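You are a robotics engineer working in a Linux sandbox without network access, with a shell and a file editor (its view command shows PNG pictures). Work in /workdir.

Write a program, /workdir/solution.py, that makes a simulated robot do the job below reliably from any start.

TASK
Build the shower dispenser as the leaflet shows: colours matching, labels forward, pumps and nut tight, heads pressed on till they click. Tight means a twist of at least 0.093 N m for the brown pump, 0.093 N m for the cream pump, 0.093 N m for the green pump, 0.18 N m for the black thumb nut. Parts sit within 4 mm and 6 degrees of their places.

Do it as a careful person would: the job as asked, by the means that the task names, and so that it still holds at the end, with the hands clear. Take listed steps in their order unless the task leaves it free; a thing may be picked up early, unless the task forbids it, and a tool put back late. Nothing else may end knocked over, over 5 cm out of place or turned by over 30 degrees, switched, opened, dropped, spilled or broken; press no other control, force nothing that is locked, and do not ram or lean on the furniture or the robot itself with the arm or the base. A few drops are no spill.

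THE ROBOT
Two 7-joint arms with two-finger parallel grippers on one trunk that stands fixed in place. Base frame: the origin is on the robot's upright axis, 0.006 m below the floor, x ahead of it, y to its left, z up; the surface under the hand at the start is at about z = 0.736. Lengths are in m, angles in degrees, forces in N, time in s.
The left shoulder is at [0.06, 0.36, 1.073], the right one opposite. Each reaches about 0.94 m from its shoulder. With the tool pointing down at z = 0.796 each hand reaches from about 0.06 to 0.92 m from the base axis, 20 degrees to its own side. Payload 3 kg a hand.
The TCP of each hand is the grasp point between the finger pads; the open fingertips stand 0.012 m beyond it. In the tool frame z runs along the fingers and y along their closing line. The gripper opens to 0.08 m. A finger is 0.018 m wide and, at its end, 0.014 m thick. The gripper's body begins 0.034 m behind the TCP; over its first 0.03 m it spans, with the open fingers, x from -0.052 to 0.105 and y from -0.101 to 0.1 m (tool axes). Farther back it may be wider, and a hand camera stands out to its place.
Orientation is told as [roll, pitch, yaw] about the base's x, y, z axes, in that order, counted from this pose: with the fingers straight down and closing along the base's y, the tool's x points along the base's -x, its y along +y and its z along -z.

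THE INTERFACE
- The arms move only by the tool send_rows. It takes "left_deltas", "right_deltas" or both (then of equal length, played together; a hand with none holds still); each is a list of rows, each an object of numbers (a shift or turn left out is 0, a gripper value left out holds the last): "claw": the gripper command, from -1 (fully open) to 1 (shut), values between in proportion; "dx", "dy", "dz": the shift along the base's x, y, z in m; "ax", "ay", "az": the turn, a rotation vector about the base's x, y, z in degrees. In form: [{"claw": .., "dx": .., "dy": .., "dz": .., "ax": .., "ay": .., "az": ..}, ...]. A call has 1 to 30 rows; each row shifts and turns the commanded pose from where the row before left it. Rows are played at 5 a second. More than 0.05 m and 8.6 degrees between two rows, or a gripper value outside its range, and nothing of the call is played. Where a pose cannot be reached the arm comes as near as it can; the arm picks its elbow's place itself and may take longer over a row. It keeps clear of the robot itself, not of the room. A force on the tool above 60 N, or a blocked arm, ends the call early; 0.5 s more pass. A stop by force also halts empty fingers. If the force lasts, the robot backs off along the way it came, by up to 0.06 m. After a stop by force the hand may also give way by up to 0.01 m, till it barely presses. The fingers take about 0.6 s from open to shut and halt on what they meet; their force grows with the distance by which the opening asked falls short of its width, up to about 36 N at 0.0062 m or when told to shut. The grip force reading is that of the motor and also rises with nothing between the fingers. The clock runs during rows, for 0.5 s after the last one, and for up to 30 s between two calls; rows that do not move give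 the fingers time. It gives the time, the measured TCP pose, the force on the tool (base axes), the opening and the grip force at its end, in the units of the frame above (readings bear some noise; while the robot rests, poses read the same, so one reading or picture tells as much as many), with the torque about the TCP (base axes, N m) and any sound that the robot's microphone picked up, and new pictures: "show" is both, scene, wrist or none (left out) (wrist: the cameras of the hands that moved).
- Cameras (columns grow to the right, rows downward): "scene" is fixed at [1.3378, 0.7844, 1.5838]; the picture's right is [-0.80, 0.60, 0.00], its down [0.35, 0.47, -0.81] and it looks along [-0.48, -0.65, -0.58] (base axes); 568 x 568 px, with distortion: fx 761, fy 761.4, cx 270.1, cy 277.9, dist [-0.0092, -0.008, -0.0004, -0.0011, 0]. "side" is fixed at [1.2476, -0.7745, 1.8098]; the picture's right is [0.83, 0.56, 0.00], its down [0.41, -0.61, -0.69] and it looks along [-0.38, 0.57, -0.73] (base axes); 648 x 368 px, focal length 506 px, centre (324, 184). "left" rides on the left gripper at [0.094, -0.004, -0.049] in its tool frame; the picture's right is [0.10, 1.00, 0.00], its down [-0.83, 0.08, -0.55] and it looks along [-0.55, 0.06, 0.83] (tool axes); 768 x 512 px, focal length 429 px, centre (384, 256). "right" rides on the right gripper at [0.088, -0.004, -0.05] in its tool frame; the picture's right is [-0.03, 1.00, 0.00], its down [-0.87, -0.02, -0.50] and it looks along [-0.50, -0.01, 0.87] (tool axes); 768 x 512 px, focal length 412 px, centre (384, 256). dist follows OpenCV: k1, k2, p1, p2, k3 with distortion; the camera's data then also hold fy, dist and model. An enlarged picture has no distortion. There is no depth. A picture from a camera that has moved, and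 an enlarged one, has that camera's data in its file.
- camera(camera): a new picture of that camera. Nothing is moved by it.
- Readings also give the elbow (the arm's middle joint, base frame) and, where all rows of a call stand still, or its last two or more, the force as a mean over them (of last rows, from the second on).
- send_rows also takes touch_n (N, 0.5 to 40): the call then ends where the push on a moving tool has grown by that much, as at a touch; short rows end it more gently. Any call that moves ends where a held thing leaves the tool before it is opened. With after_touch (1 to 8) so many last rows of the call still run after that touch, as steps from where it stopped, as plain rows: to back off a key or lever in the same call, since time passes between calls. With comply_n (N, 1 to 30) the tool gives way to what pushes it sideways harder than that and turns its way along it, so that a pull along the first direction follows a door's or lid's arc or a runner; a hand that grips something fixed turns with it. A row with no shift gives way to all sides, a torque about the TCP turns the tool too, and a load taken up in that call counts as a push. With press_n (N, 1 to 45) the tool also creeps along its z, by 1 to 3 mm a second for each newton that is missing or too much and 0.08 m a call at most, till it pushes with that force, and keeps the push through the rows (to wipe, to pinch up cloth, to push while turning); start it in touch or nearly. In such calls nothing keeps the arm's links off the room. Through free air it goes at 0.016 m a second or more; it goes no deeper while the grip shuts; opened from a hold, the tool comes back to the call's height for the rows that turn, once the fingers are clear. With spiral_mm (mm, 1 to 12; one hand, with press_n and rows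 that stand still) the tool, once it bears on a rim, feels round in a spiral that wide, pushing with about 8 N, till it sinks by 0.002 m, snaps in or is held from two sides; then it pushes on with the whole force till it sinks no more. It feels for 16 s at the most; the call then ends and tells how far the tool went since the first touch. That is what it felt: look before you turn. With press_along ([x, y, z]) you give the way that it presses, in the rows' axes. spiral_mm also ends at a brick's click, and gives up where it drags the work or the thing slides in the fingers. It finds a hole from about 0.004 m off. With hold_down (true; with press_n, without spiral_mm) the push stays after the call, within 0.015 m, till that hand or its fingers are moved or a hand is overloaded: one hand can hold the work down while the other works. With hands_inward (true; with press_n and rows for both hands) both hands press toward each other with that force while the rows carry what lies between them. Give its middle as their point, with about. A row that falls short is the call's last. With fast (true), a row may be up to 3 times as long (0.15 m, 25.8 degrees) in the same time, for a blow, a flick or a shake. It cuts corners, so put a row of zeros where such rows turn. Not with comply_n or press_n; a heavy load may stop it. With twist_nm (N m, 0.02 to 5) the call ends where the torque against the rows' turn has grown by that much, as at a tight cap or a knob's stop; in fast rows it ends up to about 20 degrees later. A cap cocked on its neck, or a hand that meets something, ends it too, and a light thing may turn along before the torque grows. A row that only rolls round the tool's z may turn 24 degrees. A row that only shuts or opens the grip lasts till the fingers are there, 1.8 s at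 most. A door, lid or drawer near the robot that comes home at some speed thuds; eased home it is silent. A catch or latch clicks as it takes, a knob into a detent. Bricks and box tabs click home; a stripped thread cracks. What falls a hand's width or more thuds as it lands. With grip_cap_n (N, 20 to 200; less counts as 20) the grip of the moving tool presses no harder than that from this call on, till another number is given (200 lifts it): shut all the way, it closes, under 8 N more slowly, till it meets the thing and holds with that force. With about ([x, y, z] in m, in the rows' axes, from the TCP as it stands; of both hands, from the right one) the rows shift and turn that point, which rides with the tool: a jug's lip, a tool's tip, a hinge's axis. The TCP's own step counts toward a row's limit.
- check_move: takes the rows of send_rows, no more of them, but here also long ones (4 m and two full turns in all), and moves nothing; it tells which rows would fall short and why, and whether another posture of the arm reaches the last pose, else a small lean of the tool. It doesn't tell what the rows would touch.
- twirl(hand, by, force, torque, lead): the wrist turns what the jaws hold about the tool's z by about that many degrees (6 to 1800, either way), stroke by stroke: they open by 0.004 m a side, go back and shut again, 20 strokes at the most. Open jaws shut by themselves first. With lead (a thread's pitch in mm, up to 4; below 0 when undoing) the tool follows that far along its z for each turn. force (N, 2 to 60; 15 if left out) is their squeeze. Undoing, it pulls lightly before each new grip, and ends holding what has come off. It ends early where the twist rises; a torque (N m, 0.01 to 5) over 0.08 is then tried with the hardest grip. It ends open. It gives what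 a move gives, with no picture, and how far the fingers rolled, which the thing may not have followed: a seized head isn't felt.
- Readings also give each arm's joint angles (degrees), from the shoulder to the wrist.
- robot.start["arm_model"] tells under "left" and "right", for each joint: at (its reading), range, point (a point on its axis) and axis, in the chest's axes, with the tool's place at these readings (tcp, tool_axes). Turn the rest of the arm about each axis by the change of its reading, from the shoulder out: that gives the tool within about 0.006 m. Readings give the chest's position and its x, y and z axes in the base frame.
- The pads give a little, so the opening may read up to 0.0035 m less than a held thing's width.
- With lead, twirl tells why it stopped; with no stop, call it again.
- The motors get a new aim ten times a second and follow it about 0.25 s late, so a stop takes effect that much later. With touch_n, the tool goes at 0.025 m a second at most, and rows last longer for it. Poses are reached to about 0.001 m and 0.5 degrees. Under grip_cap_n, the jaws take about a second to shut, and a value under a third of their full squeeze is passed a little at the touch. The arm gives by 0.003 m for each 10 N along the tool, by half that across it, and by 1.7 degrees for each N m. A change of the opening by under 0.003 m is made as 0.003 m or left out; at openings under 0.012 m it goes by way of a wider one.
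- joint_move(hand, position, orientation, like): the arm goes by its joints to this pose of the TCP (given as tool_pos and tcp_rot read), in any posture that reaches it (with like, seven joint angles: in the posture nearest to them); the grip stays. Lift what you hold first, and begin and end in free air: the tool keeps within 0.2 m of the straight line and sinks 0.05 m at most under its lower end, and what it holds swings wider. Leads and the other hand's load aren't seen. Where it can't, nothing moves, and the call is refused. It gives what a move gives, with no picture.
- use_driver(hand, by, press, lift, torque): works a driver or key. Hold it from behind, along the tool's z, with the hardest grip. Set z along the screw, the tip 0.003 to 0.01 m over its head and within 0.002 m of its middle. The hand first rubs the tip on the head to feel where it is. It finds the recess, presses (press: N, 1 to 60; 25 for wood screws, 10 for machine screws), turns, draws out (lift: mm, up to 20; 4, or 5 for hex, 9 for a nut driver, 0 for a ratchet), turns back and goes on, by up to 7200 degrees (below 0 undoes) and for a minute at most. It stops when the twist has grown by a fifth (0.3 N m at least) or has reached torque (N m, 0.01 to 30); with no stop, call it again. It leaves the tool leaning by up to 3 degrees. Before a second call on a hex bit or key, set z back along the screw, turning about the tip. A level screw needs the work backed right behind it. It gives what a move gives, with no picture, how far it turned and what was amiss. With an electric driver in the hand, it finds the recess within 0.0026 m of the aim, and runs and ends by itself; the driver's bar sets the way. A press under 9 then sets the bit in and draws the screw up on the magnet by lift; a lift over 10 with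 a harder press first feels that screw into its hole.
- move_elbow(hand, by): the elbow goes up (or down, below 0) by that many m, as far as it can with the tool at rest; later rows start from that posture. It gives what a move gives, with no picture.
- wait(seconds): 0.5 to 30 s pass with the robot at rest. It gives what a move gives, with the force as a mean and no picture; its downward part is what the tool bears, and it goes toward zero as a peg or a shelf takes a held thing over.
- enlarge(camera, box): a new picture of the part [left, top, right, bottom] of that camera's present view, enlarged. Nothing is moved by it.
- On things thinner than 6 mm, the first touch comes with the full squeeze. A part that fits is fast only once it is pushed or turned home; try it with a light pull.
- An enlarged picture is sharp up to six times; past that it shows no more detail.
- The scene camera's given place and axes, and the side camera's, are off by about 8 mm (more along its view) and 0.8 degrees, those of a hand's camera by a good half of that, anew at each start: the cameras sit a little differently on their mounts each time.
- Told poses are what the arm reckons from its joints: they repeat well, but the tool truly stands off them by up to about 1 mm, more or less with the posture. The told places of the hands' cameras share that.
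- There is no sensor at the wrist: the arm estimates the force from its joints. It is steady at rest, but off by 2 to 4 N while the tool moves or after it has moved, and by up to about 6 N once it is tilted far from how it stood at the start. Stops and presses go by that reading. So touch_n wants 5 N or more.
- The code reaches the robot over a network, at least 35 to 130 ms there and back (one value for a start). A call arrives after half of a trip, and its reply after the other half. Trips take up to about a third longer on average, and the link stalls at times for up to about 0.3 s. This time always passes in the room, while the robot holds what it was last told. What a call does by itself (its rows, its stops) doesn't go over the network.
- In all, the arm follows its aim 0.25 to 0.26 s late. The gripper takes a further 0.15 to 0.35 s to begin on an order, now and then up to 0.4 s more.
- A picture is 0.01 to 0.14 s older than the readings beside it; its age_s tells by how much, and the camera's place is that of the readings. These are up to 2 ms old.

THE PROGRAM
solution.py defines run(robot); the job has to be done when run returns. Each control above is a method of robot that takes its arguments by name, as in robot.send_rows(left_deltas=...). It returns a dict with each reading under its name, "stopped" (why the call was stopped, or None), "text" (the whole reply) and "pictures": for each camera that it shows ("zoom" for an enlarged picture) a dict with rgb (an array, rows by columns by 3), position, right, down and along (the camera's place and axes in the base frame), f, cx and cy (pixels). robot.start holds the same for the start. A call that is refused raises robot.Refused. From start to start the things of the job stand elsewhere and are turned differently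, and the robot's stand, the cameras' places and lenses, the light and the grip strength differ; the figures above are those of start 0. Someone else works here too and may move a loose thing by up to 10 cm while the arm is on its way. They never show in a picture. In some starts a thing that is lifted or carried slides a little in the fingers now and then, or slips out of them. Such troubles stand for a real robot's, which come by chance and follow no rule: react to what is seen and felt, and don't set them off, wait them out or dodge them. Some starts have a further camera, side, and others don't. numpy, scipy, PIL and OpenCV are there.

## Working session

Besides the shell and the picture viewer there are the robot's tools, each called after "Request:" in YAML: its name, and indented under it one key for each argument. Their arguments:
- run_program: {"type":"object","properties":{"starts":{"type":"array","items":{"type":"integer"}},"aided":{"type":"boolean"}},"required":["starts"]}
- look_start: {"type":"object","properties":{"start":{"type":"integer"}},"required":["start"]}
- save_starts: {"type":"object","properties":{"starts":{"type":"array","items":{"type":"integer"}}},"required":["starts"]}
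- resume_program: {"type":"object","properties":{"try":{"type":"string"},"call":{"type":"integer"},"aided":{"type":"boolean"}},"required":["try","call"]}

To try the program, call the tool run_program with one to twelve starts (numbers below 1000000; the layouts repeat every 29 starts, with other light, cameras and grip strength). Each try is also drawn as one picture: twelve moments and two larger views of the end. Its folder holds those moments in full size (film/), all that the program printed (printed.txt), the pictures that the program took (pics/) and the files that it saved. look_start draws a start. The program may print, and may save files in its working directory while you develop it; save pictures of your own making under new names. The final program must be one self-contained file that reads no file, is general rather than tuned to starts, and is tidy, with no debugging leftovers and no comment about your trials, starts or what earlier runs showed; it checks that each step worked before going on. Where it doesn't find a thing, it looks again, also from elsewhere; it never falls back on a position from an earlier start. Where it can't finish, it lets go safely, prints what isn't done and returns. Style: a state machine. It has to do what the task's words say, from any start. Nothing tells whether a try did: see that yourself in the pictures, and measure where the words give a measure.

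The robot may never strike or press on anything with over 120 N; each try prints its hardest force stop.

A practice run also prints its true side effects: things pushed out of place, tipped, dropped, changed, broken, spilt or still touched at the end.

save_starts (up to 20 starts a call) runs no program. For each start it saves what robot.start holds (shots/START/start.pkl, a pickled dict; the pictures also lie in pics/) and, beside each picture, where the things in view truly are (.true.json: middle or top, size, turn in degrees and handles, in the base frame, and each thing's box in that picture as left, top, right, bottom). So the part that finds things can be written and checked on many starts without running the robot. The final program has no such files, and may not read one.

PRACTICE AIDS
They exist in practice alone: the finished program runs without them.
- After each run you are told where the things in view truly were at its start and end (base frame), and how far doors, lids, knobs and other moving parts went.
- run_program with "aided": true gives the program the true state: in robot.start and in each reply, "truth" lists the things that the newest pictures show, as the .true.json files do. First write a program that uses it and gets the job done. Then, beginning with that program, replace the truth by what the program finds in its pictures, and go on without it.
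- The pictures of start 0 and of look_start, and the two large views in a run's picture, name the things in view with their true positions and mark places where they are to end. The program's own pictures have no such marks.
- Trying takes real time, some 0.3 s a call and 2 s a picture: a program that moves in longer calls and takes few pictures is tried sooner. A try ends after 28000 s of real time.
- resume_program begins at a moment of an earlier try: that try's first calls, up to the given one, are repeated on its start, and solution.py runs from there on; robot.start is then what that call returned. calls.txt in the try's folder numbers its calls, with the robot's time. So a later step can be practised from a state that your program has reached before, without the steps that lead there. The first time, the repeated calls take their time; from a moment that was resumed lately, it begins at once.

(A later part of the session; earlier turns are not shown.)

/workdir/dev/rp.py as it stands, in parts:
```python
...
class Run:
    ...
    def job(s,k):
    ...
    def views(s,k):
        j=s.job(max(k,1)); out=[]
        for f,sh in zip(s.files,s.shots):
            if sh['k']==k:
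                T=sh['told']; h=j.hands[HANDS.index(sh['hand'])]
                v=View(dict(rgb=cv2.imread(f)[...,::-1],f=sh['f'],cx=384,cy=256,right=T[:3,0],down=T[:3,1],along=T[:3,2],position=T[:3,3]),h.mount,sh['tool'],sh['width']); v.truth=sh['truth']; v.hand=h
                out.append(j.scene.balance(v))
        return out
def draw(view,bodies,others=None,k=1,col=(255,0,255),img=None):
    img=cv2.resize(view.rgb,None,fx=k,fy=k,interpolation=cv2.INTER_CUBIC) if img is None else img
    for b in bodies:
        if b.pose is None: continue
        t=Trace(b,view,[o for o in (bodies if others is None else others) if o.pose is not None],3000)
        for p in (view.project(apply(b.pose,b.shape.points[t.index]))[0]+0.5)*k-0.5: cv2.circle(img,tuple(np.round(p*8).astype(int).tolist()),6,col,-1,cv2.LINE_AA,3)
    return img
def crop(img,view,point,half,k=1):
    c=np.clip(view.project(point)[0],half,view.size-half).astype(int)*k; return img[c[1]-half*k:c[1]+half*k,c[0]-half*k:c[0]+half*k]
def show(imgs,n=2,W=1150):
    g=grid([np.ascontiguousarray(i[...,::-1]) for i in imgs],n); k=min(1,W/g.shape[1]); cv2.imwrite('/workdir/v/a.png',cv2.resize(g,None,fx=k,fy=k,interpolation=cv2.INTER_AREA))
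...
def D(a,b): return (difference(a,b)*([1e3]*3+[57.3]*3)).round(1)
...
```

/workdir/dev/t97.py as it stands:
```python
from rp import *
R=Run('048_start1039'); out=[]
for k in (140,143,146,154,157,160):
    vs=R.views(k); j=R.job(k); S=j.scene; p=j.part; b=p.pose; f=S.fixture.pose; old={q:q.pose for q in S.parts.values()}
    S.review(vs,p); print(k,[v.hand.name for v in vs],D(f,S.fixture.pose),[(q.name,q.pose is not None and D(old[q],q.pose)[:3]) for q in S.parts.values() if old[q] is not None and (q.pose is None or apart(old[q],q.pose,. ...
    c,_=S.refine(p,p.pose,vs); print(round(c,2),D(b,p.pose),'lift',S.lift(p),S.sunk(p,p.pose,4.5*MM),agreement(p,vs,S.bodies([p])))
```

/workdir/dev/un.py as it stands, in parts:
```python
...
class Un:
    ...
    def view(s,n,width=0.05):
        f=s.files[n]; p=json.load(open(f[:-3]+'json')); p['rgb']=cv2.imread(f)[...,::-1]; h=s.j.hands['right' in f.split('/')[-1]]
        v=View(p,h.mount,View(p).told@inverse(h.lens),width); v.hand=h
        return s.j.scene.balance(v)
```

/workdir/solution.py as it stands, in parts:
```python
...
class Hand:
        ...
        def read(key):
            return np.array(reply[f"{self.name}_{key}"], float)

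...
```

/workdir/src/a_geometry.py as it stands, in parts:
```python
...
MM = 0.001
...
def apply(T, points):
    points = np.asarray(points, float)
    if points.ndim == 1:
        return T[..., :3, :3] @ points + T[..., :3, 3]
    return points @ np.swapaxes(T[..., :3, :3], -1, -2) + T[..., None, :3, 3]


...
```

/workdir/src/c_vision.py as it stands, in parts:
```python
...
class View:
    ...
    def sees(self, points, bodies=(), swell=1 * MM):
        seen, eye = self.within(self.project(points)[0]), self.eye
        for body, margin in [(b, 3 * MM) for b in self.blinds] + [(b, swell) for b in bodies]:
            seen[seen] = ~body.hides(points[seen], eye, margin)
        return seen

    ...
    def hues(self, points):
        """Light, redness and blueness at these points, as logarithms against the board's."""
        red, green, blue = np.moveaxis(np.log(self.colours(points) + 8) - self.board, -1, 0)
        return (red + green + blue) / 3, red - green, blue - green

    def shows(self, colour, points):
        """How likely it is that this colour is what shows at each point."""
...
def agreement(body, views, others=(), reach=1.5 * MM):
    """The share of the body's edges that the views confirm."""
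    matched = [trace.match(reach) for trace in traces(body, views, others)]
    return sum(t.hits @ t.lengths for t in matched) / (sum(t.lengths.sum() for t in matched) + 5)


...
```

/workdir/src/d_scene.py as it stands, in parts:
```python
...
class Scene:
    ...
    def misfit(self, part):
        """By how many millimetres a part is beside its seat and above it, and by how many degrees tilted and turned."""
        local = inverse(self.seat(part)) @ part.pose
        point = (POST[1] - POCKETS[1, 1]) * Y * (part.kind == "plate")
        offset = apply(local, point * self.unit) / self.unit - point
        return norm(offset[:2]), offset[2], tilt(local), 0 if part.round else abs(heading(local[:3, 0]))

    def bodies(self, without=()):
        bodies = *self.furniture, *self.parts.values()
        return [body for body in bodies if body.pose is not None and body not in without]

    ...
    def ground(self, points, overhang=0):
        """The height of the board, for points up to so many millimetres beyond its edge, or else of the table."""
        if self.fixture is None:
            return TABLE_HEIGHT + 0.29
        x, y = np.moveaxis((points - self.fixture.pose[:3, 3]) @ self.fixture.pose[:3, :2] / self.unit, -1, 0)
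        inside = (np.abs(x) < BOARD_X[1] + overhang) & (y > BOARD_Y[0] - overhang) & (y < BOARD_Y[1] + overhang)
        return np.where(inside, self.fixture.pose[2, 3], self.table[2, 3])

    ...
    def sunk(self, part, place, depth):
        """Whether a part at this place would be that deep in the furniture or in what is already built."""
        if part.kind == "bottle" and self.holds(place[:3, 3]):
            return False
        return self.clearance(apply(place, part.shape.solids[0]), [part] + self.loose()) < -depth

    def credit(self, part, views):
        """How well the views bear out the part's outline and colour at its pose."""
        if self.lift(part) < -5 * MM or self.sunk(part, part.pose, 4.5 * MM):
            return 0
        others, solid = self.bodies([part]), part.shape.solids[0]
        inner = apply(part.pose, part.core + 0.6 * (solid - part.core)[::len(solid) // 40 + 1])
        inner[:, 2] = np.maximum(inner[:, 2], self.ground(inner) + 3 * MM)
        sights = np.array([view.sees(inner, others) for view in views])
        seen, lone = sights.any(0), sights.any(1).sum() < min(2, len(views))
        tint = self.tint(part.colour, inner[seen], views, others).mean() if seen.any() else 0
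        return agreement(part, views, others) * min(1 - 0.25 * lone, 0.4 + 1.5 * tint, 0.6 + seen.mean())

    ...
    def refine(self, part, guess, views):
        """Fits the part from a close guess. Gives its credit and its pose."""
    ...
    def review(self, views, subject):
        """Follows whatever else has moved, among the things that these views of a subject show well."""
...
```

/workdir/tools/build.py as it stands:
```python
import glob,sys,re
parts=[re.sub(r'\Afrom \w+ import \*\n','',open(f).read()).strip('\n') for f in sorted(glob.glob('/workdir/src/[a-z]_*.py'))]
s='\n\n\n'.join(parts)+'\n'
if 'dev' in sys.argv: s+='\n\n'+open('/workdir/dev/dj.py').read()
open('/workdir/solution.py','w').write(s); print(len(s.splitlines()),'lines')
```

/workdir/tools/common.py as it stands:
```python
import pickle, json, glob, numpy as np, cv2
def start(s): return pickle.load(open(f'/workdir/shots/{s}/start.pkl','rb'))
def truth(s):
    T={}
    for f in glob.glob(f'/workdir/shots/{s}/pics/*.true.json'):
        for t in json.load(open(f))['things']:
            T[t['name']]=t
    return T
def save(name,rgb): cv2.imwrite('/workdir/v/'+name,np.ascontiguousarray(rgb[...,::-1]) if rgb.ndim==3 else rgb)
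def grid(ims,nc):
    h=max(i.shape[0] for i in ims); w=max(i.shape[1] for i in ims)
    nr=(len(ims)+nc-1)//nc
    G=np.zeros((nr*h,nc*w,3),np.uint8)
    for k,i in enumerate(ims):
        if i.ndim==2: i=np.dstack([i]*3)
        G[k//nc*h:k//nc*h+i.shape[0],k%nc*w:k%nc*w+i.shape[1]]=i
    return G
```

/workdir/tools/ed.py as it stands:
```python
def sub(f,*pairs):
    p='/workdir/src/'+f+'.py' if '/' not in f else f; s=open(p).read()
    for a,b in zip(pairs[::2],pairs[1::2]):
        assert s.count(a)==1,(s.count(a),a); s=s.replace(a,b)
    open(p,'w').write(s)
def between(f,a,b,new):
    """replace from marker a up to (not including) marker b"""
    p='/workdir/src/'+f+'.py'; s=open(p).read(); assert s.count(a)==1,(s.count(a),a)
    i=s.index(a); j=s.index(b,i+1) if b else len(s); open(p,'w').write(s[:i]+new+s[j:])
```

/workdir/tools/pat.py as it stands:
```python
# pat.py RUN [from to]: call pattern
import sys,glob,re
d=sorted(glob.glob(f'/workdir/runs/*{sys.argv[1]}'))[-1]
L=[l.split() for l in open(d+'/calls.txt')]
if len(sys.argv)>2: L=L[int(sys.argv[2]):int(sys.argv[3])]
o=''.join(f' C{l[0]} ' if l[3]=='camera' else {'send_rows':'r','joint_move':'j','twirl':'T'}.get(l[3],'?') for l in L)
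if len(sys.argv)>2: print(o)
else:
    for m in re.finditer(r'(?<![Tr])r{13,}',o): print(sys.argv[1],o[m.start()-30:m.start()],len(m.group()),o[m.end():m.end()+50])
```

```bash
cd /workdir/tools; cat > e7.py <<'EOF'
from ed import *
sub('d_scene', '''        sights = np.array([view.sees(inner, others) for view in views])
''', '''        inner[:, 2] = np.maximum(inner[:, 2], self.ground(inner) + 3 * MM)
        sights = np.array([view.sees(inner, others) for view in views])
''')
EOF
PYTHONPATH=. python e7.py; cd ../dev; OPENBLAS_NUM_THREADS=1 python t97.py | cut -c1-110; python ../tools/lg.py 043_start43 99 112 | cut -c1-140; cat > t98.py <<'EOF'
from rp import *
R=Run('043_start43'); k=105
vs=R.views(k); j=R.job(k); S=j.scene; p=j.part; b=p.pose; S.review(vs,p)
c,_=S.refine(p,p.pose,vs); print(round(c,2),D(b,p.pose),S.misfit(p),S.sunk(p,p.pose,4.5*MM),[agreement(p,[v],S.bodies([p])) for v in vs])
solid=p.shape.solids[0]; inner = apply(p.pose, p.core + 0.6 * (solid - p.core)[::len(solid) // 40 + 1])
print([(v.sees(inner,S.bodies([p])).mean(),v.shows('cream',inner).mean(),np.median(v.hues(inner),axis=1),v.wood) for v in vs])
show([crop(draw(v,S.bodies(),k=3),v,p.centre,100,3) for v in vs])
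EOF
OPENBLAS_NUM_THREADS=1 python t98.py
```

```text
140 ['left', 'right'] [-0.1 -0.1 -0.   0.   0.   0.1] [] 0.85 [ 0.5 -1.2 -1.2 -0.6 -0.2  0.2] lift -0.00143996
143 ['right', 'right'] [-0.1 -2.3 -0.   0.   0.  -0.1] [] 0.84 [ 0.3 -0.8 -1.  -0.3 -0.1 -0. ] lift -0.0011340
146 ['right', 'right'] [ 0.3 -0.6 -0.   0.   0.   0. ] [] 0.89 [ 0.1 -0.6 -0.7  0.   0.1  0.1] lift -0.0008950
154 ['right', 'right'] [-0.2  1.1 -0.   0.   0.  -0.1] [] 0.87 [-0.1 -1.  -0.8 -0.1  0.  -0. ] lift -0.0008888
157 ['right', 'right'] [-0.3 -0.9 -0.   0.   0.   0. ] [] 0.88 [-0.1 -0.3 -1.1 -0.  -0.3  0. ] lift -0.0015166
160 ['right', 'right'] [ 0.2  0.4 -0.   0.   0.  -0. ] [] 0.87 [ 0.3 -0.3 -0.7 -0.2 -0.2 -0. ] lift -0.0010658
99 INSER cpu misfit 0.5 7.8 0.2 0.0 False pecks 3
101 SCREW cpu misfit 3.5 5.3 0.0 0.0 cpu 0
102 INSPE cpu tilt 1.0/0 err [-2.8 0.7 5. ] yaw 173.8 misfit 3.0 5.0 1.0 0.0
104 SCREW cpu misfit 4.5 3.8 0.0 0.0 cpu 0
105 INSPE cpu LOST[0.702, -0.009, 0.81]
107 SEARC cpu tilt 0.5/0 err [ 0.4 -1.8 0.4] yaw -100.8 misfit 1.0 0.7 0.5 0.0 cpu 2
108 INSPE cpu tilt 0.5/0 err [ 1.1 -0.2 1.4] yaw -96.2 misfit 1.1 1.6 0.5 0.0
109 JUDGE cpu DONE
111 INSPE spl tilt 0.0/0 err [-0. 0.6 -0.3] yaw 0.1
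0.28 [-0.8 -1.5  0.1 -1.6  2.8 -7.5] (3.8572441653789062, 3.890297262246651, 3.1709294725445183, 0) False [0.22265184628730178, 0.33495900868551515]
[(0.78125, 0.89946014, array([0.5071889 , 0.10218   , 0.01124215], dtype=float32), array([ 0.410813  ,  0.20976925, -0.15072203], dtype=float32)), (0.6875, 0.98878956, array([0.49065953, 0.11371994, 0.01202679], dtype=float32), array([ 0.36840788,  0.22953463, -0.14691639], dtype=float32))]
```

View /workdir/v/a.png

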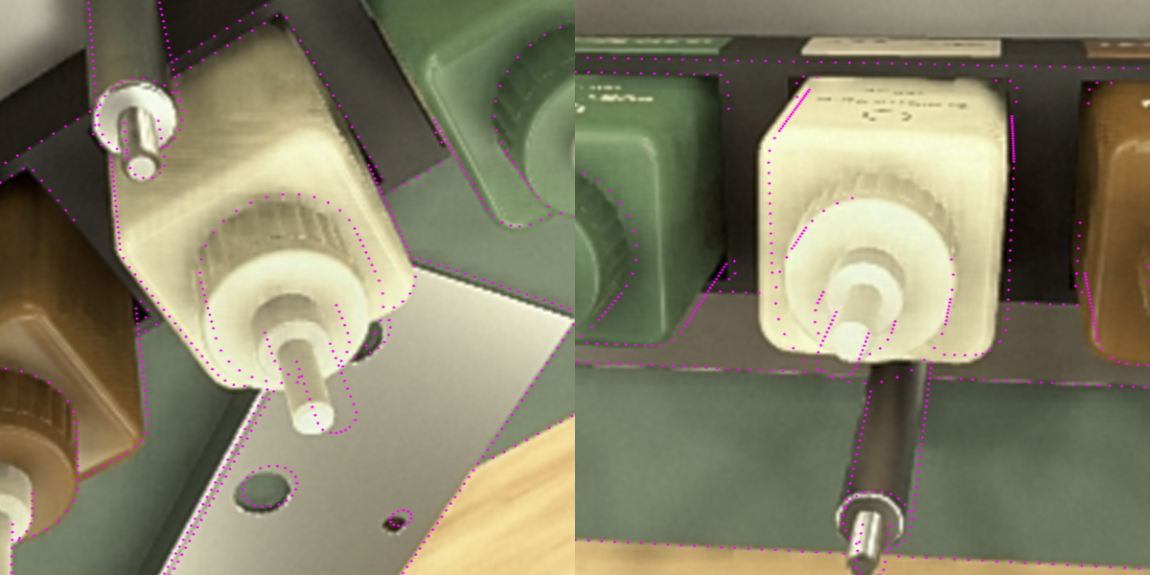

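```bash
cd /workdir && python tools/build.py && awk 'length>120' solution.py | wc -l && wc -l solution.py && ls RESUME* 2>/dev/null; ls runs | tail -12; diff solution.py runs/046_start1031/solution.py
```

```text
2796 lines
0
2796 solution.py
046_start1034
046_start1035
046_start1036
046_start1037
048_start1031
048_start1038
048_start1039
048_start1040
048_start1041
048_start1042
048_start1043
048_start1051
1010d1009
<         inner[:, 2] = np.maximum(inner[:, 2], self.ground(inner) + 3 * MM)
1109,1113c1108,1110
<         if any(view.sees(apply(before, body.shape.points)).mean() > 0.3 for view in views):
<             places += [tried(before @ shift(x * MM * X), (7, 4, 2.5, 1.5), LEVEL, 0.04) for x in (-6, 0, 6)]
<             if max(score for score, _ in places) < 0.55:
<                 places.append(tried(before, (25, 15, 8, 4, 2), LEVEL, 0.15))
<             if max(score for score, _ in places) < 0.55 and body is self.holder:
---
>         if places[-1][0] < 0.55 and any(view.sees(apply(before, body.shape.points)).mean() > 0.3 for view in views):
>             places.append(tried(before, (25, 15, 8, 4, 2), LEVEL, 0.15))
>             if places[-1][0] < 0.55 and body is self.holder:
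1137,1139c1134,1135
<         """Follows the board and the holder, which slide when they are pushed. Grazing views misplace the board."""
<         if any(angle(view.pose[:3, 2], -Z) < 55 for view in views):
<             self.fixture.move(self.follow(self.fixture, views), self.riders(self.fixture))
---
>         """Follows the board and the holder, which slide when they are pushed."""
>         self.fixture.move(self.follow(self.fixture, views), self.riders(self.fixture))
2501c2497
<         A part that is fast would lift others along, so it is only looked at again."""
---
>         A head that has clicked would lift the dispenser along, so it is only looked at again."""
2504,2505c2500
<         entered = beside < (12 if part.fastened else 7) and above < 12.5 and tilted < 10
<         if entered and part in self.due and part.faced and turned < 5:
---
>         if part in self.due and part.faced and beside < 4.5 and above < 12.5 and tilted < 10 and turned < 5:
2511c2506
<         if part.fastened:
---
>         if part.kind == "head" and part.fastened:
2648c2643,2644
<             scene.track([view])
---
>             if angle(view.pose[:3, 2], -Z) < 55:
>                 scene.track([view])
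```

```bash
cd /workdir && md5sum solution.py && grep -n "truth\|open(\|pickle\|imwrite" solution.py | head; python -c "import ast;ast.parse(open('solution.py').read())" && cp solution.py /workdir/final_v2.py; ls tools dev
```

```text
54f1c899242170f267091e967c4a60cc  solution.py
dev:
__pycache__
dims.py
dj.py
exp.py
hard.py
harness.py
hist.py
kin0.py
mc.py
mv.py
pp.py
rp.py
sv.py
t1.py
t10.py
t11.py
t12.py
t13.py
t14.py
t15.py
t16.py
t17.py
t18.py
t19.py
t2.py
t20.py
t21.py
t3.py
t30.py
t31.py
t32.py
t33.py
t34.py
t35.py
t36.py
t37.py
t38.py
t39.py
t4.py
t40.py
t41.py
t42.py
t43.py
t44.py
t45.py
t46.py
t47.py
t48.py
t49.py
t5.py
t50.py
t51.py
t52.py
t53.py
t54.py
t55.py
t56.py
t57.py
t58.py
t59.py
t6.py
t60.py
t7.py
t70.py
t71.py
t72.py
t73.py
t74.py
t75.py
t8.py
t80.py
t81.py
t82.py
t83.py
t84.py
t85.py
t86.py
t87.py
t88.py
t89.py
t9.py
t90.py
t91.py
t92.py
t93.py
t94.py
t95.py
t96.py
t97.py
t98.py
top.py
un.py

tools:
build.py
chk.py
common.py
e1.py
e2.py
e3.py
e4.py
e5.py
e6.py
e7.py
ed.py
lg.py
par.sh
pat.py
sheet.py
tab.py
```

Request:
run_program:
  starts: [2000,2001,2002,2003,2004,2005,2006,2007]

```text
start 2000: the program ran to its end; ended at 2029 s after 872 calls; force stops 0; side effects: none; picture: runs/049_start2000/film.png
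truly, at the start (base frame, m): brown dispenser bottle middle [0.641, -0.174, 0.786], turned -52.0 degrees; cream dispenser bottle middle [0.523, -0.285, 0.777], turned 54.0 degrees; green dispenser bottle middle [0.638, -0.255, 0.786], turned -67.0 degrees; lock plate middle [0.845, -0.228, 0.748], turned 122.0 degrees; brown pump middle [0.769, 0.056, 0.755], turned 144.0 degrees; cream pump middle [0.646, 0.111, 0.755], turned 50.0 degrees; green pump middle [0.665, 0.196, 0.755], turned -104.0 degrees; black thumb nut middle [0.758, 0.179, 0.748], turned 142.0 degrees; brown pump head middle [0.56, 0.117, 0.75], turned -11.0 degrees; cream pump head middle [0.709, 0.29, 0.75], turned -162.0 degrees; green pump head middle [0.555, 0.237, 0.75], turned -126.0 degrees; shower dispenser leaflet middle [0.419, -0.026, 0.862], turned 87.0 degrees; dispenser holder middle [0.667, -0.027, 0.8], turned 92.0 degrees; dispenser work board middle [0.696, -0.026, 0.77], turned 92.0 degrees; blue pyjama top middle [0.642, -0.586, 0.768], its own corners (two of the hem, then the upper outer ends) [[0.635, -0.507, 0.738], [0.645, -0.579, 0.737], [0.545, -0.638, 0.737], [0.717, -0.529, 0.737]], the middle of its top edge [0.621, -0.671, 0.741], 21% lying open; pyjama basket middle [0.632, -0.583, 0.775], turned -178.0 degrees
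truly, at the end (base frame, m): brown dispenser bottle middle [0.681, -0.089, 0.793], turned 92.0 degrees; cream dispenser bottle middle [0.68, -0.028, 0.793], turned 89.0 degrees; green dispenser bottle middle [0.68, 0.032, 0.793], turned 90.0 degrees; lock plate middle [0.662, -0.03, 0.852], turned 91.0 degrees; brown pump middle [0.681, -0.089, 0.816], turned -157.0 degrees; cream pump middle [0.68, -0.028, 0.816], turned 77.0 degrees; green pump middle [0.68, 0.032, 0.816], turned 92.0 degrees; black thumb nut middle [0.634, -0.029, 0.854], turned -1.0 degrees; brown pump head middle [0.694, -0.089, 0.869], turned 92.0 degrees; cream pump head middle [0.693, -0.028, 0.869], turned 91.0 degrees; green pump head middle [0.693, 0.032, 0.869], turned 88.0 degrees
Trouble: the green bottle slipped out of the fingers
Trouble: the green pump does not go into its place
Trouble: the brown head slipped out of the fingers
Trouble: the brown head slipped out of the fingers
The dispenser is built.

start 2001: the program ran to its end; ended at 1969 s after 897 calls; force stops 0; side effects: none; picture: runs/049_start2001/film.png
truly, at the start (base frame, m): brown dispenser bottle middle [0.706, -0.245, 0.791], turned 164.0 degrees; cream dispenser bottle middle [0.663, -0.43, 0.759], turned -174.0 degrees; green dispenser bottle middle [0.763, -0.188, 0.791], turned -144.0 degrees; lock plate middle [0.885, -0.047, 0.753], turned -122.0 degrees; brown pump middle [0.797, 0.068, 0.758], turned -59.0 degrees; cream pump middle [0.581, 0.054, 0.751], turned 37.0 degrees; green pump middle [0.6, 0.195, 0.758], turned -56.0 degrees; black thumb nut middle [0.88, 0.155, 0.744], turned -157.0 degrees; brown pump head middle [0.71, 0.221, 0.754], turned -96.0 degrees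; cream pump head middle [0.724, 0.287, 0.754], turned -102.0 degrees; green pump head middle [0.727, 0.145, 0.754], turned 70.0 degrees; shower dispenser leaflet middle [0.452, -0.058, 0.86], turned 96.0 degrees; dispenser holder middle [0.709, -0.029, 0.805], turned 96.0 degrees; dispenser work board middle [0.739, -0.026, 0.775], turned 96.0 degrees
truly, at the end (base frame, m): brown dispenser bottle middle [0.724, -0.089, 0.798], turned 96.0 degrees; cream dispenser bottle middle [0.717, -0.028, 0.798], turned 95.0 degrees; green dispenser bottle middle [0.711, 0.034, 0.798], turned 96.0 degrees; lock plate middle [0.699, -0.03, 0.858], turned 96.0 degrees; brown pump middle [0.724, -0.089, 0.821], turned -103.0 degrees; cream pump middle [0.717, -0.028, 0.821], turned -16.0 degrees; green pump middle [0.711, 0.034, 0.821], turned -163.0 degrees; black thumb nut middle [0.671, -0.033, 0.86], turned -47.0 degrees; brown pump head middle [0.737, -0.087, 0.876], turned 97.0 degrees; cream pump head middle [0.73, -0.027, 0.876], turned 96.0 degrees; green pump head middle [0.724, 0.035, 0.876], turned 96.0 degrees
Trouble: the black nut does not go into its place
Trouble: the cream head is not where it was
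The dispenser is built.

start 2002: the program ran to its end; ended at 2193 s after 902 calls; force stops 0; side effects: none; picture: runs/049_start2002/film.png
truly, at the start (base frame, m): brown dispenser bottle middle [0.654, -0.174, 0.791], turned -39.0 degrees; cream dispenser bottle middle [0.738, -0.399, 0.782], turned 109.0 degrees; green dispenser bottle middle [0.65, -0.252, 0.791], turned 155.0 degrees; lock plate middle [0.898, -0.101, 0.75], turned 177.0 degrees; brown pump middle [0.565, 0.224, 0.76], turned -175.0 degrees; cream pump middle [0.544, 0.138, 0.752], turned -47.0 degrees; green pump middle [0.637, 0.229, 0.76], turned 102.0 degrees; black thumb nut middle [0.842, 0.208, 0.744], turned -146.0 degrees; brown pump head middle [0.513, 0.272, 0.746], turned -66.0 degrees; cream pump head middle [0.732, 0.11, 0.754], turned 75.0 degrees; green pump head middle [0.758, 0.013, 0.754], turned 144.0 degrees; shower dispenser leaflet middle [0.413, -0.036, 0.869], turned 94.0 degrees; dispenser holder middle [0.672, -0.016, 0.805], turned 94.0 degrees; dispenser work board middle [0.702, -0.014, 0.775], turned 94.0 degrees
truly, at the end (base frame, m): brown dispenser bottle middle [0.689, -0.078, 0.798], turned 93.0 degrees; cream dispenser bottle middle [0.684, -0.016, 0.798], turned 94.0 degrees; green dispenser bottle middle [0.679, 0.046, 0.798], turned 94.0 degrees; lock plate middle [0.665, -0.018, 0.857], turned 94.0 degrees; brown pump middle [0.689, -0.078, 0.821], turned -132.0 degrees; cream pump middle [0.684, -0.016, 0.821], turned -121.0 degrees; green pump middle [0.679, 0.046, 0.821], turned 115.0 degrees; black thumb nut middle [0.637, -0.019, 0.86], turned -2.0 degrees; brown pump head middle [0.702, -0.077, 0.875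], turned 94.0 degrees; cream pump head middle [0.697, -0.015, 0.875], turned 94.0 degrees; green pump head middle [0.693, 0.047, 0.875], turned 94.0 degrees
The dispenser is built.

start 2003: the program ran to its end; ended at 1837 s after 770 calls; force stops 0; side effects: none; picture: runs/049_start2003/film.png
truly, at the start (base frame, m): brown dispenser bottle middle [0.643, -0.194, 0.787], turned 156.0 degrees; cream dispenser bottle middle [0.538, -0.393, 0.78], turned 117.0 degrees; green dispenser bottle middle [0.562, -0.295, 0.787], turned -111.0 degrees; lock plate middle [0.751, -0.239, 0.747], turned 39.0 degrees; brown pump middle [0.573, 0.265, 0.753], turned -57.0 degrees; cream pump middle [0.678, 0.156, 0.753], turned -67.0 degrees; green pump middle [0.701, 0.238, 0.753], turned -91.0 degrees; black thumb nut middle [0.774, 0.134, 0.746], turned 16.0 degrees; brown pump head middle [0.814, 0.069, 0.748], turned 105.0 degrees; cream pump head middle [0.549, 0.059, 0.748], turned -120.0 degrees; green pump head middle [0.764, 0.038, 0.748], turned 166.0 degrees; shower dispenser leaflet middle [0.379, 0.047, 0.853], turned 87.0 degrees; dispenser holder middle [0.65, -0.001, 0.801], turned 87.0 degrees; dispenser work board middle [0.681, -0.002, 0.77], turned 87.0 degrees; blue pyjama top middle [0.586, -0.557, 0.765], its own corners (two of the hem, then the upper outer ends) [[0.585, -0.477, 0.735], [0.589, -0.55, 0.735], [0.485, -0.602, 0.735], [0.665, -0.505, 0.735]], the middle of its top edge [0.559, -0.64, 0.739], 21% lying open
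truly, at the end (base frame, m): brown dispenser bottle middle [0.658, -0.066, 0.794], turned 87.0 degrees; cream dispenser bottle middle [0.662, -0.001, 0.794], turned 88.0 degrees; green dispenser bottle middle [0.665, 0.063, 0.794], turned 86.0 degrees; lock plate middle [0.641, 0.0, 0.856], turned 87.0 degrees; brown pump middle [0.658, -0.066, 0.818], turned -172.0 degrees; cream pump middle [0.662, -0.001, 0.818], turned -164.0 degrees; green pump middle [0.665, 0.063, 0.818], turned -124.0 degrees; black thumb nut middle [0.613, 0.001, 0.859], turned -100.0 degrees; brown pump head middle [0.672, -0.067, 0.875], turned 87.0 degrees; cream pump head middle [0.676, -0.002, 0.875], turned 87.0 degrees; green pump head middle [0.678, 0.062, 0.875], turned 87.0 degrees
Trouble: the steel plate is not where it was
The dispenser is built.

start 2004: the program ran to its end; ended at 1762 s after 785 calls; force stops 0; side effects: none; picture: runs/049_start2004/film.png
truly, at the start (base frame, m): brown dispenser bottle middle [0.834, 0.269, 0.781], turned 104.0 degrees; cream dispenser bottle middle [0.815, 0.073, 0.781], turned -78.0 degrees; green dispenser bottle middle [0.826, 0.169, 0.781], turned 68.0 degrees; lock plate middle [0.556, 0.025, 0.74], turned -178.0 degrees; brown pump middle [0.77, -0.308, 0.748], turned 17.0 degrees; cream pump middle [0.675, -0.227, 0.748], turned -54.0 degrees; green pump middle [0.77, -0.372, 0.748], turned -19.0 degrees; black thumb nut middle [0.562, -0.275, 0.74], turned 37.0 degrees; brown pump head middle [0.549, -0.164, 0.742], turned -157.0 degrees; cream pump head middle [0.573, -0.099, 0.742], turned -148.0 degrees; green pump head middle [0.825, -0.058, 0.742], turned 180.0 degrees
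truly, at the end (base frame, m): brown dispenser bottle middle [0.714, 0.004, 0.789], turned -98.0 degrees; cream dispenser bottle middle [0.706, -0.061, 0.789], turned 172.0 degrees; green dispenser bottle middle [0.699, -0.126, 0.789], turned -98.0 degrees; lock plate middle [0.726, -0.064, 0.852], turned -98.0 degrees; brown pump middle [0.714, 0.004, 0.813], turned -179.0 degrees; cream pump middle [0.706, -0.061, 0.813], turned 61.0 degrees; green pump middle [0.699, -0.126, 0.813], turned -174.0 degrees; black thumb nut middle [0.756, -0.067, 0.854], turned -168.0 degrees; brown pump head middle [0.7, 0.006, 0.871], turned -97.0 degrees; cream pump head middle [0.692, -0.06, 0.871], turned -96.0 degrees; green pump head middle [0.685, -0.125, 0.871], turned -96.0 degrees
Trouble: the fingers did not get the green pump
Trouble: the fingers did not get the green pump
The dispenser is built.

start 2005: the program ran to its end; ended at 1870 s after 839 calls; force stops 0; side effects: none; picture: runs/049_start2005/film.png
truly, at the start (base frame, m): brown dispenser bottle middle [0.644, -0.241, 0.774], turned 144.0 degrees; cream dispenser bottle middle [0.831, -0.355, 0.78], turned 42.0 degrees; green dispenser bottle middle [0.768, -0.124, 0.785], turned 94.0 degrees; lock plate middle [0.895, -0.214, 0.745], turned -79.0 degrees; brown pump middle [0.78, 0.222, 0.751], turned 39.0 degrees; cream pump middle [0.57, 0.205, 0.742], turned -159.0 degrees; green pump middle [0.846, 0.179, 0.751], turned -140.0 degrees; black thumb nut middle [0.816, 0.346, 0.745], turned -164.0 degrees; brown pump head middle [0.567, 0.282, 0.739], turned -77.0 degrees; cream pump head middle [0.841, 0.074, 0.747], turned -3.0 degrees; green pump head middle [0.647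, -0.1, 0.739], turned -160.0 degrees; shower dispenser leaflet middle [0.499, -0.019, 0.863], turned 101.0 degrees; dispenser holder middle [0.753, 0.03, 0.799], turned 101.0 degrees; dispenser work board middle [0.784, 0.036, 0.769], turned 101.0 degrees; blue pyjama top middle [0.819, -0.526, 0.764], its own corners (two of the hem, then the upper outer ends) [[0.8, -0.449, 0.733], [0.822, -0.518, 0.733], [0.732, -0.593, 0.733], [0.885, -0.457, 0.733]], the middle of its top edge [0.812, -0.613, 0.737], 21% lying open
truly, at the end (base frame, m): brown dispenser bottle middle [0.775, -0.031, 0.792], turned 100.0 degrees; cream dispenser bottle middle [0.764, 0.032, 0.792], turned 99.0 degrees; green dispenser bottle middle [0.752, 0.095, 0.792], turned 99.0 degrees; lock plate middle [0.746, 0.028, 0.854], turned 101.0 degrees; brown pump middle [0.775, -0.031, 0.816], turned -76.0 degrees; cream pump middle [0.764, 0.032, 0.816], turned -36.0 degrees; green pump middle [0.752, 0.095, 0.816], turned -2.0 degrees; black thumb nut middle [0.716, 0.023, 0.857], turned -54.0 degrees; brown pump head middle [0.789, -0.029, 0.873], turned 101.0 degrees; cream pump head middle [0.777, 0.034, 0.873], turned 101.0 degrees; green pump head middle [0.765, 0.098, 0.873], turned 101.0 degrees
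Trouble: the brown bottle slipped out of the fingers
The dispenser is built.

start 2006: the program ran to its end; ended at 2121 s after 926 calls; force stops 0; side effects: none; picture: runs/049_start2006/film.png
truly, at the start (base frame, m): brown dispenser bottle middle [0.78, 0.292, 0.79], turned -169.0 degrees; cream dispenser bottle middle [0.837, 0.353, 0.756], turned -108.0 degrees; green dispenser bottle middle [0.705, 0.221, 0.79], turned -50.0 degrees; lock plate middle [0.58, 0.342, 0.75], turned 123.0 degrees; brown pump middle [0.626, -0.026, 0.757], turned -57.0 degrees; cream pump middle [0.8, 0.06, 0.757], turned -4.0 degrees; green pump middle [0.56, -0.115, 0.757], turned -50.0 degrees; black thumb nut middle [0.594, -0.26, 0.749], turned -43.0 degrees; brown pump head middle [0.727, -0.251, 0.751], turned 179.0 degrees; cream pump head middle [0.859, -0.157, 0.743], turned 178.0 degrees; green pump head middle [0.688, -0.196, 0.751], turned 23.0 degrees; dispenser holder middle [0.701, 0.05, 0.804], turned -82.0 degrees; dispenser work board middle [0.67, 0.046, 0.773], turned -82.0 degrees; shower dispenser leaflet middle [0.969, 0.058, 0.87], turned -82.0 degrees
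truly, at the end (base frame, m): brown dispenser bottle middle [0.663, 0.112, 0.797], turned -85.0 degrees; cream dispenser bottle middle [0.669, 0.047, 0.797], turned -86.0 degrees; green dispenser bottle middle [0.673, -0.017, 0.797], turned -85.0 degrees; lock plate middle [0.687, 0.049, 0.86], turned -86.0 degrees; brown pump middle [0.663, 0.112, 0.822], turned -121.0 degrees; cream pump middle [0.669, 0.047, 0.822], turned -69.0 degrees; green pump middle [0.673, -0.017, 0.822], turned 6.0 degrees; black thumb nut middle [0.717, 0.051, 0.862], turned 174.0 degrees; brown pump head middle [0.649, 0.111, 0.879], turned -86.0 degrees; cream pump head middle [0.655, 0.046, 0.879], turned -85.0 degrees; green pump head middle [0.66, -0.018, 0.879], turned -85.0 degrees
Trouble: the brown bottle slipped out of the fingers
The dispenser is built.

start 2007: the program ran to its end; ended at 1942 s after 813 calls; force stops 0; side effects: none; picture: runs/049_start2007/film.png
truly, at the start (base frame, m): brown dispenser bottle middle [0.525, -0.436, 0.783], turned -153.0 degrees; cream dispenser bottle middle [0.621, -0.529, 0.783], turned 92.0 degrees; green dispenser bottle middle [0.572, -0.346, 0.783], turned 49.0 degrees; lock plate middle [0.809, -0.317, 0.743], turned 73.0 degrees; brown pump middle [0.647, 0.055, 0.75], turned -100.0 degrees; cream pump middle [0.599, -0.068, 0.75], turned 10.0 degrees; green pump middle [0.85, -0.152, 0.75], turned -97.0 degrees; black thumb nut middle [0.895, -0.09, 0.742], turned 152.0 degrees; brown pump head middle [0.768, 0.098, 0.744], turned -109.0 degrees; cream pump head middle [0.726, -0.029, 0.744], turned -53.0 degrees; green pump head middle [0.807, -0.1, 0.744], turned -52.0 degrees; shower dispenser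 leaflet middle [0.443, -0.125, 0.867], turned 75.0 degrees; dispenser holder middle [0.693, -0.192, 0.798], turned 75.0 degrees; dispenser work board middle [0.724, -0.2, 0.767], turned 75.0 degrees
truly, at the end (base frame, m): brown dispenser bottle middle [0.671, -0.251, 0.791], turned 76.0 degrees; cream dispenser bottle middle [0.686, -0.187, 0.791], turned 78.0 degrees; green dispenser bottle middle [0.699, -0.122, 0.791], turned 77.0 degrees; lock plate middle [0.666, -0.183, 0.854], turned 78.0 degrees; brown pump middle [0.671, -0.251, 0.816], turned -53.0 degrees; cream pump middle [0.686, -0.187, 0.816], turned -15.0 degrees; green pump middle [0.699, -0.122, 0.816], turned -23.0 degrees; black thumb nut middle [0.636, -0.177, 0.857], turned 56.0 degrees; brown pump head middle [0.685, -0.254, 0.873], turned 79.0 degrees; cream pump head middle [0.7, -0.189, 0.873], turned 78.0 degrees; green pump head middle [0.713, -0.125, 0.873], turned 78.0 degrees
Trouble: the black nut slipped out of the fingers
The dispenser is built.
```

```bash
cd /workdir && ls runs/049_start2004 runs/049_start2004/pics | head -30; cat runs/049_start2004/printed.txt; python tools/pat.py 049_start2004 0 260 | head -150; cat dev/un.py; cat dev/pp.py
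```

```text
runs/049_start2004:
calls.txt
film
film.png
pics
printed.txt
solution.py

runs/049_start2004/pics:
000_left.json
000_left.png
000_right.json
000_right.png
000_scene.json
000_scene.png
000_side.json
000_side.png
007_left.json
007_left.png
009_left.json
009_left.png
013_left.json
013_left.png
015_left.json
015_left.png
020_right.json
020_right.png
023_right.json
023_right.png
027_right.json
Trouble: the fingers did not get the green pump
Trouble: the fingers did not get the green pump
The dispenser is built.
rrjjj C6 j C8 jj C11 j C13 jjj C17 j C19 jj C22 j C24 jjjj C29 j C31 jjj C35 j C37 jjj C41 j C43 rjjr C48 rrrrrrrj C57 j C59 j C61 jj C64 rjjjr C70 rrrrrj C77 j C79 jr C82 rrrrrjj C90 jjj C94 jjr C98 rrrr C103 jjjjjjjjjjjjj C117 rrrrj C123 j C125 jjj C129 j C131 rjjr C136 rrrr C141 jjjjjjjjj C151 rrrrj C157 jj C160 j C162 jj C165 j C167 j C169 rjr C173 rrrr C178 jjjjjjjjjj C189 rrrrj C195 j C197 j C199 jj C202 j C204 j C206 rjjr C211 rrrr C216 jjjjjj C223 rrrrj C229 j C231 j C233 j C235 rjjjjjjr C244 rrrr C249 jjjjjjjjjjj
"""offline reconstruction of an unaided run (needs shots/START/start.pkl)"""
from rp import *
import json
class Un:
    Refused=KeyError
    def __init__(s,name):
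        s.dir=d=sorted(glob.glob(f'/workdir/runs/*{name}'))[-1]; s.start=pickle.load(open(f'/workdir/shots/{d.split("start")[-1]}/start.pkl','rb'))
        files=sorted((f for f in glob.glob(d+'/pics/*.png') if not f.split('/')[-1].startswith('000_')),key=lambda f:int(f.split('/')[-1].split('_')[0]))
        s.calls=[int(l.split()[0]) for l in open(d+'/calls.txt') if l.split()[3]=='camera']; s.files=dict(zip(s.calls,files)); s.j=j=Job(s); S=j.scene
        board=find_board([View(p) for p in s.start['pictures'].values()]); vs=[s.view(n) for n in s.calls[:12]]
        S.furnish(*find_fixture(board,vs[:8])); vs=[S.balance(v) for v in vs]
        S.leaflet,S.basket=find_leaflet(S.table,vs),find_basket(S.table,vs)
        for p in S.parts.values(): S.find(p,vs)
    def view(s,n,width=0.05):
        f=s.files[n]; p=json.load(open(f[:-3]+'json')); p['rgb']=cv2.imread(f)[...,::-1]; h=s.j.hands['right' in f.split('/')[-1]]
        v=View(p,h.mount,View(p).told@inverse(h.lens),width); v.hand=h
        return s.j.scene.balance(v)
# pp.py RUN call...: the pictures of these camera calls -> v/a.png
import sys,glob,cv2,numpy as np
sys.path[:0]=['/workdir/tools']
from common import grid
d=sorted(glob.glob(f'/workdir/runs/*{sys.argv[1]}'))[-1]; ims=[]
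files=sorted((f for f in glob.glob(d+'/pics/*.png') if not f.split('/')[-1].startswith('000_')),key=lambda f:int(f.split('/')[-1].split('_')[0]))
calls=[l.split()[0] for l in open(d+'/calls.txt') if l.split()[3]=='camera']
for n in sys.argv[2:]:
    im=cv2.imread(files[calls.index(n)]); cv2.putText(im,n,(5,30),0,1,(0,0,255),2); ims.append(im)
g=grid(ims,3 if len(ims)>4 else 2); k=min(1,1500/g.shape[1]); cv2.imwrite('/workdir/v/a.png',cv2.resize(g,None,fx=k,fy=k,interpolation=cv2.INTER_AREA))
```

View /workdir/runs/049_start2004/film.png

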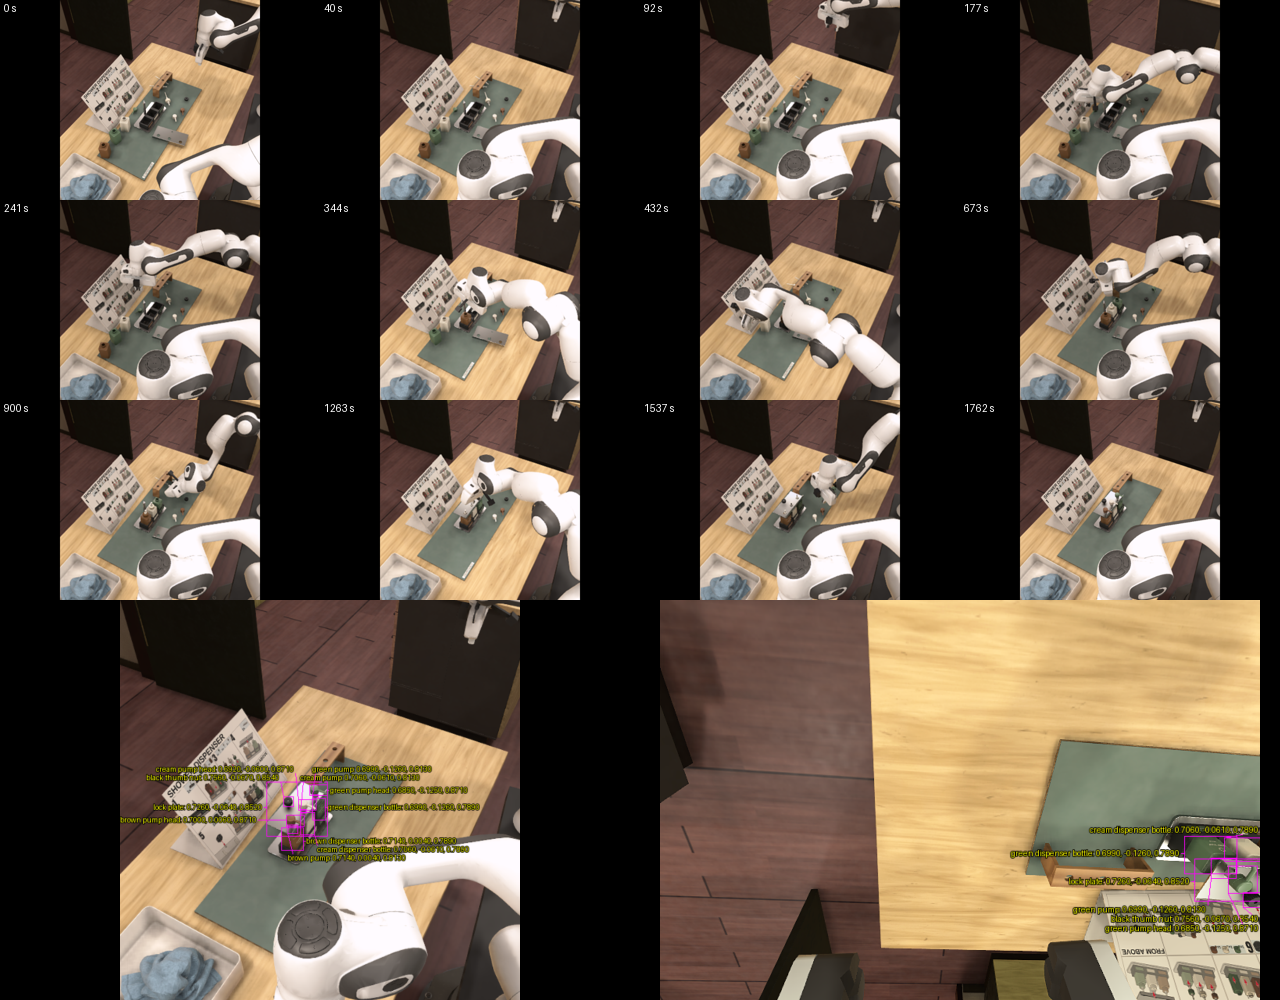

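Request:
save_starts:
  starts: [2004]

```text
shots/2004: start.pkl, pics/000_scene.true.json, pics/000_right.true.json, pics/000_left.true.json, pics/000_side.true.json
```

```bash
cd /workdir && grep -n "label\|faced\|facing" src/*.py
```

```text
src/d_scene.py:31:        self.round, self.faced = kind in ("pump", "nut"), kind != "bottle"
src/d_scene.py:369:        """A bottle's label is still known to be on the same face only if the bottle is much where it was."""
src/d_scene.py:370:        bottle.faced &= before is not None and bottle.pose is not None
src/d_scene.py:371:        if bottle.faced:
src/d_scene.py:374:            bottle.pose, bottle.faced = ways[changes.argmin()], bool(changes.min() < 1)
src/d_scene.py:376:    def read_label(self, bottle, views):
src/d_scene.py:377:        """Turns a bottle's frame to where its label is. Gives the normals of the faces that are still in doubt."""
src/d_scene.py:383:            facing = angle(view.eye - points.mean(0), -face[:3, 1]) < 68
src/d_scene.py:384:            if facing and view.sees(points[::37], self.bodies([bottle])).all():
src/d_scene.py:390:            bottle.pose, bottle.faced = faces[np.where(unseen, 0.1, strengths).argmax()], True
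src/d_scene.py:392:            bottle.faced = False
src/d_scene.py:393:        return -faces[unseen & (not bottle.faced), :3, 1]
src/g_job.py:36:    def look_at(self, points, subject=None, count=2, nearest=0.22, facing=None):
src/g_job.py:44:        if facing is not None:
src/g_job.py:45:            costs[angle(directions[:, None], facing).min(1) > 60] = np.inf
src/g_job.py:185:                scene.read_label(part, views)
src/g_job.py:243:            doubtful = scene.read_label(part, views)
src/g_job.py:245:                labels = apply(part.pose, ring(BOTTLE_HALF, LABEL_ROWS[0], sides=4) * scene.unit)
src/g_job.py:246:                views += self.eyes.look_at(labels, part, 1, facing=doubtful)
src/g_job.py:256:        if entered and part in self.due and part.faced and turned < 5:
src/g_job.py:278:        self.move = planner.best(barred if part in self.due and part.faced else barred + ["seat"])
```

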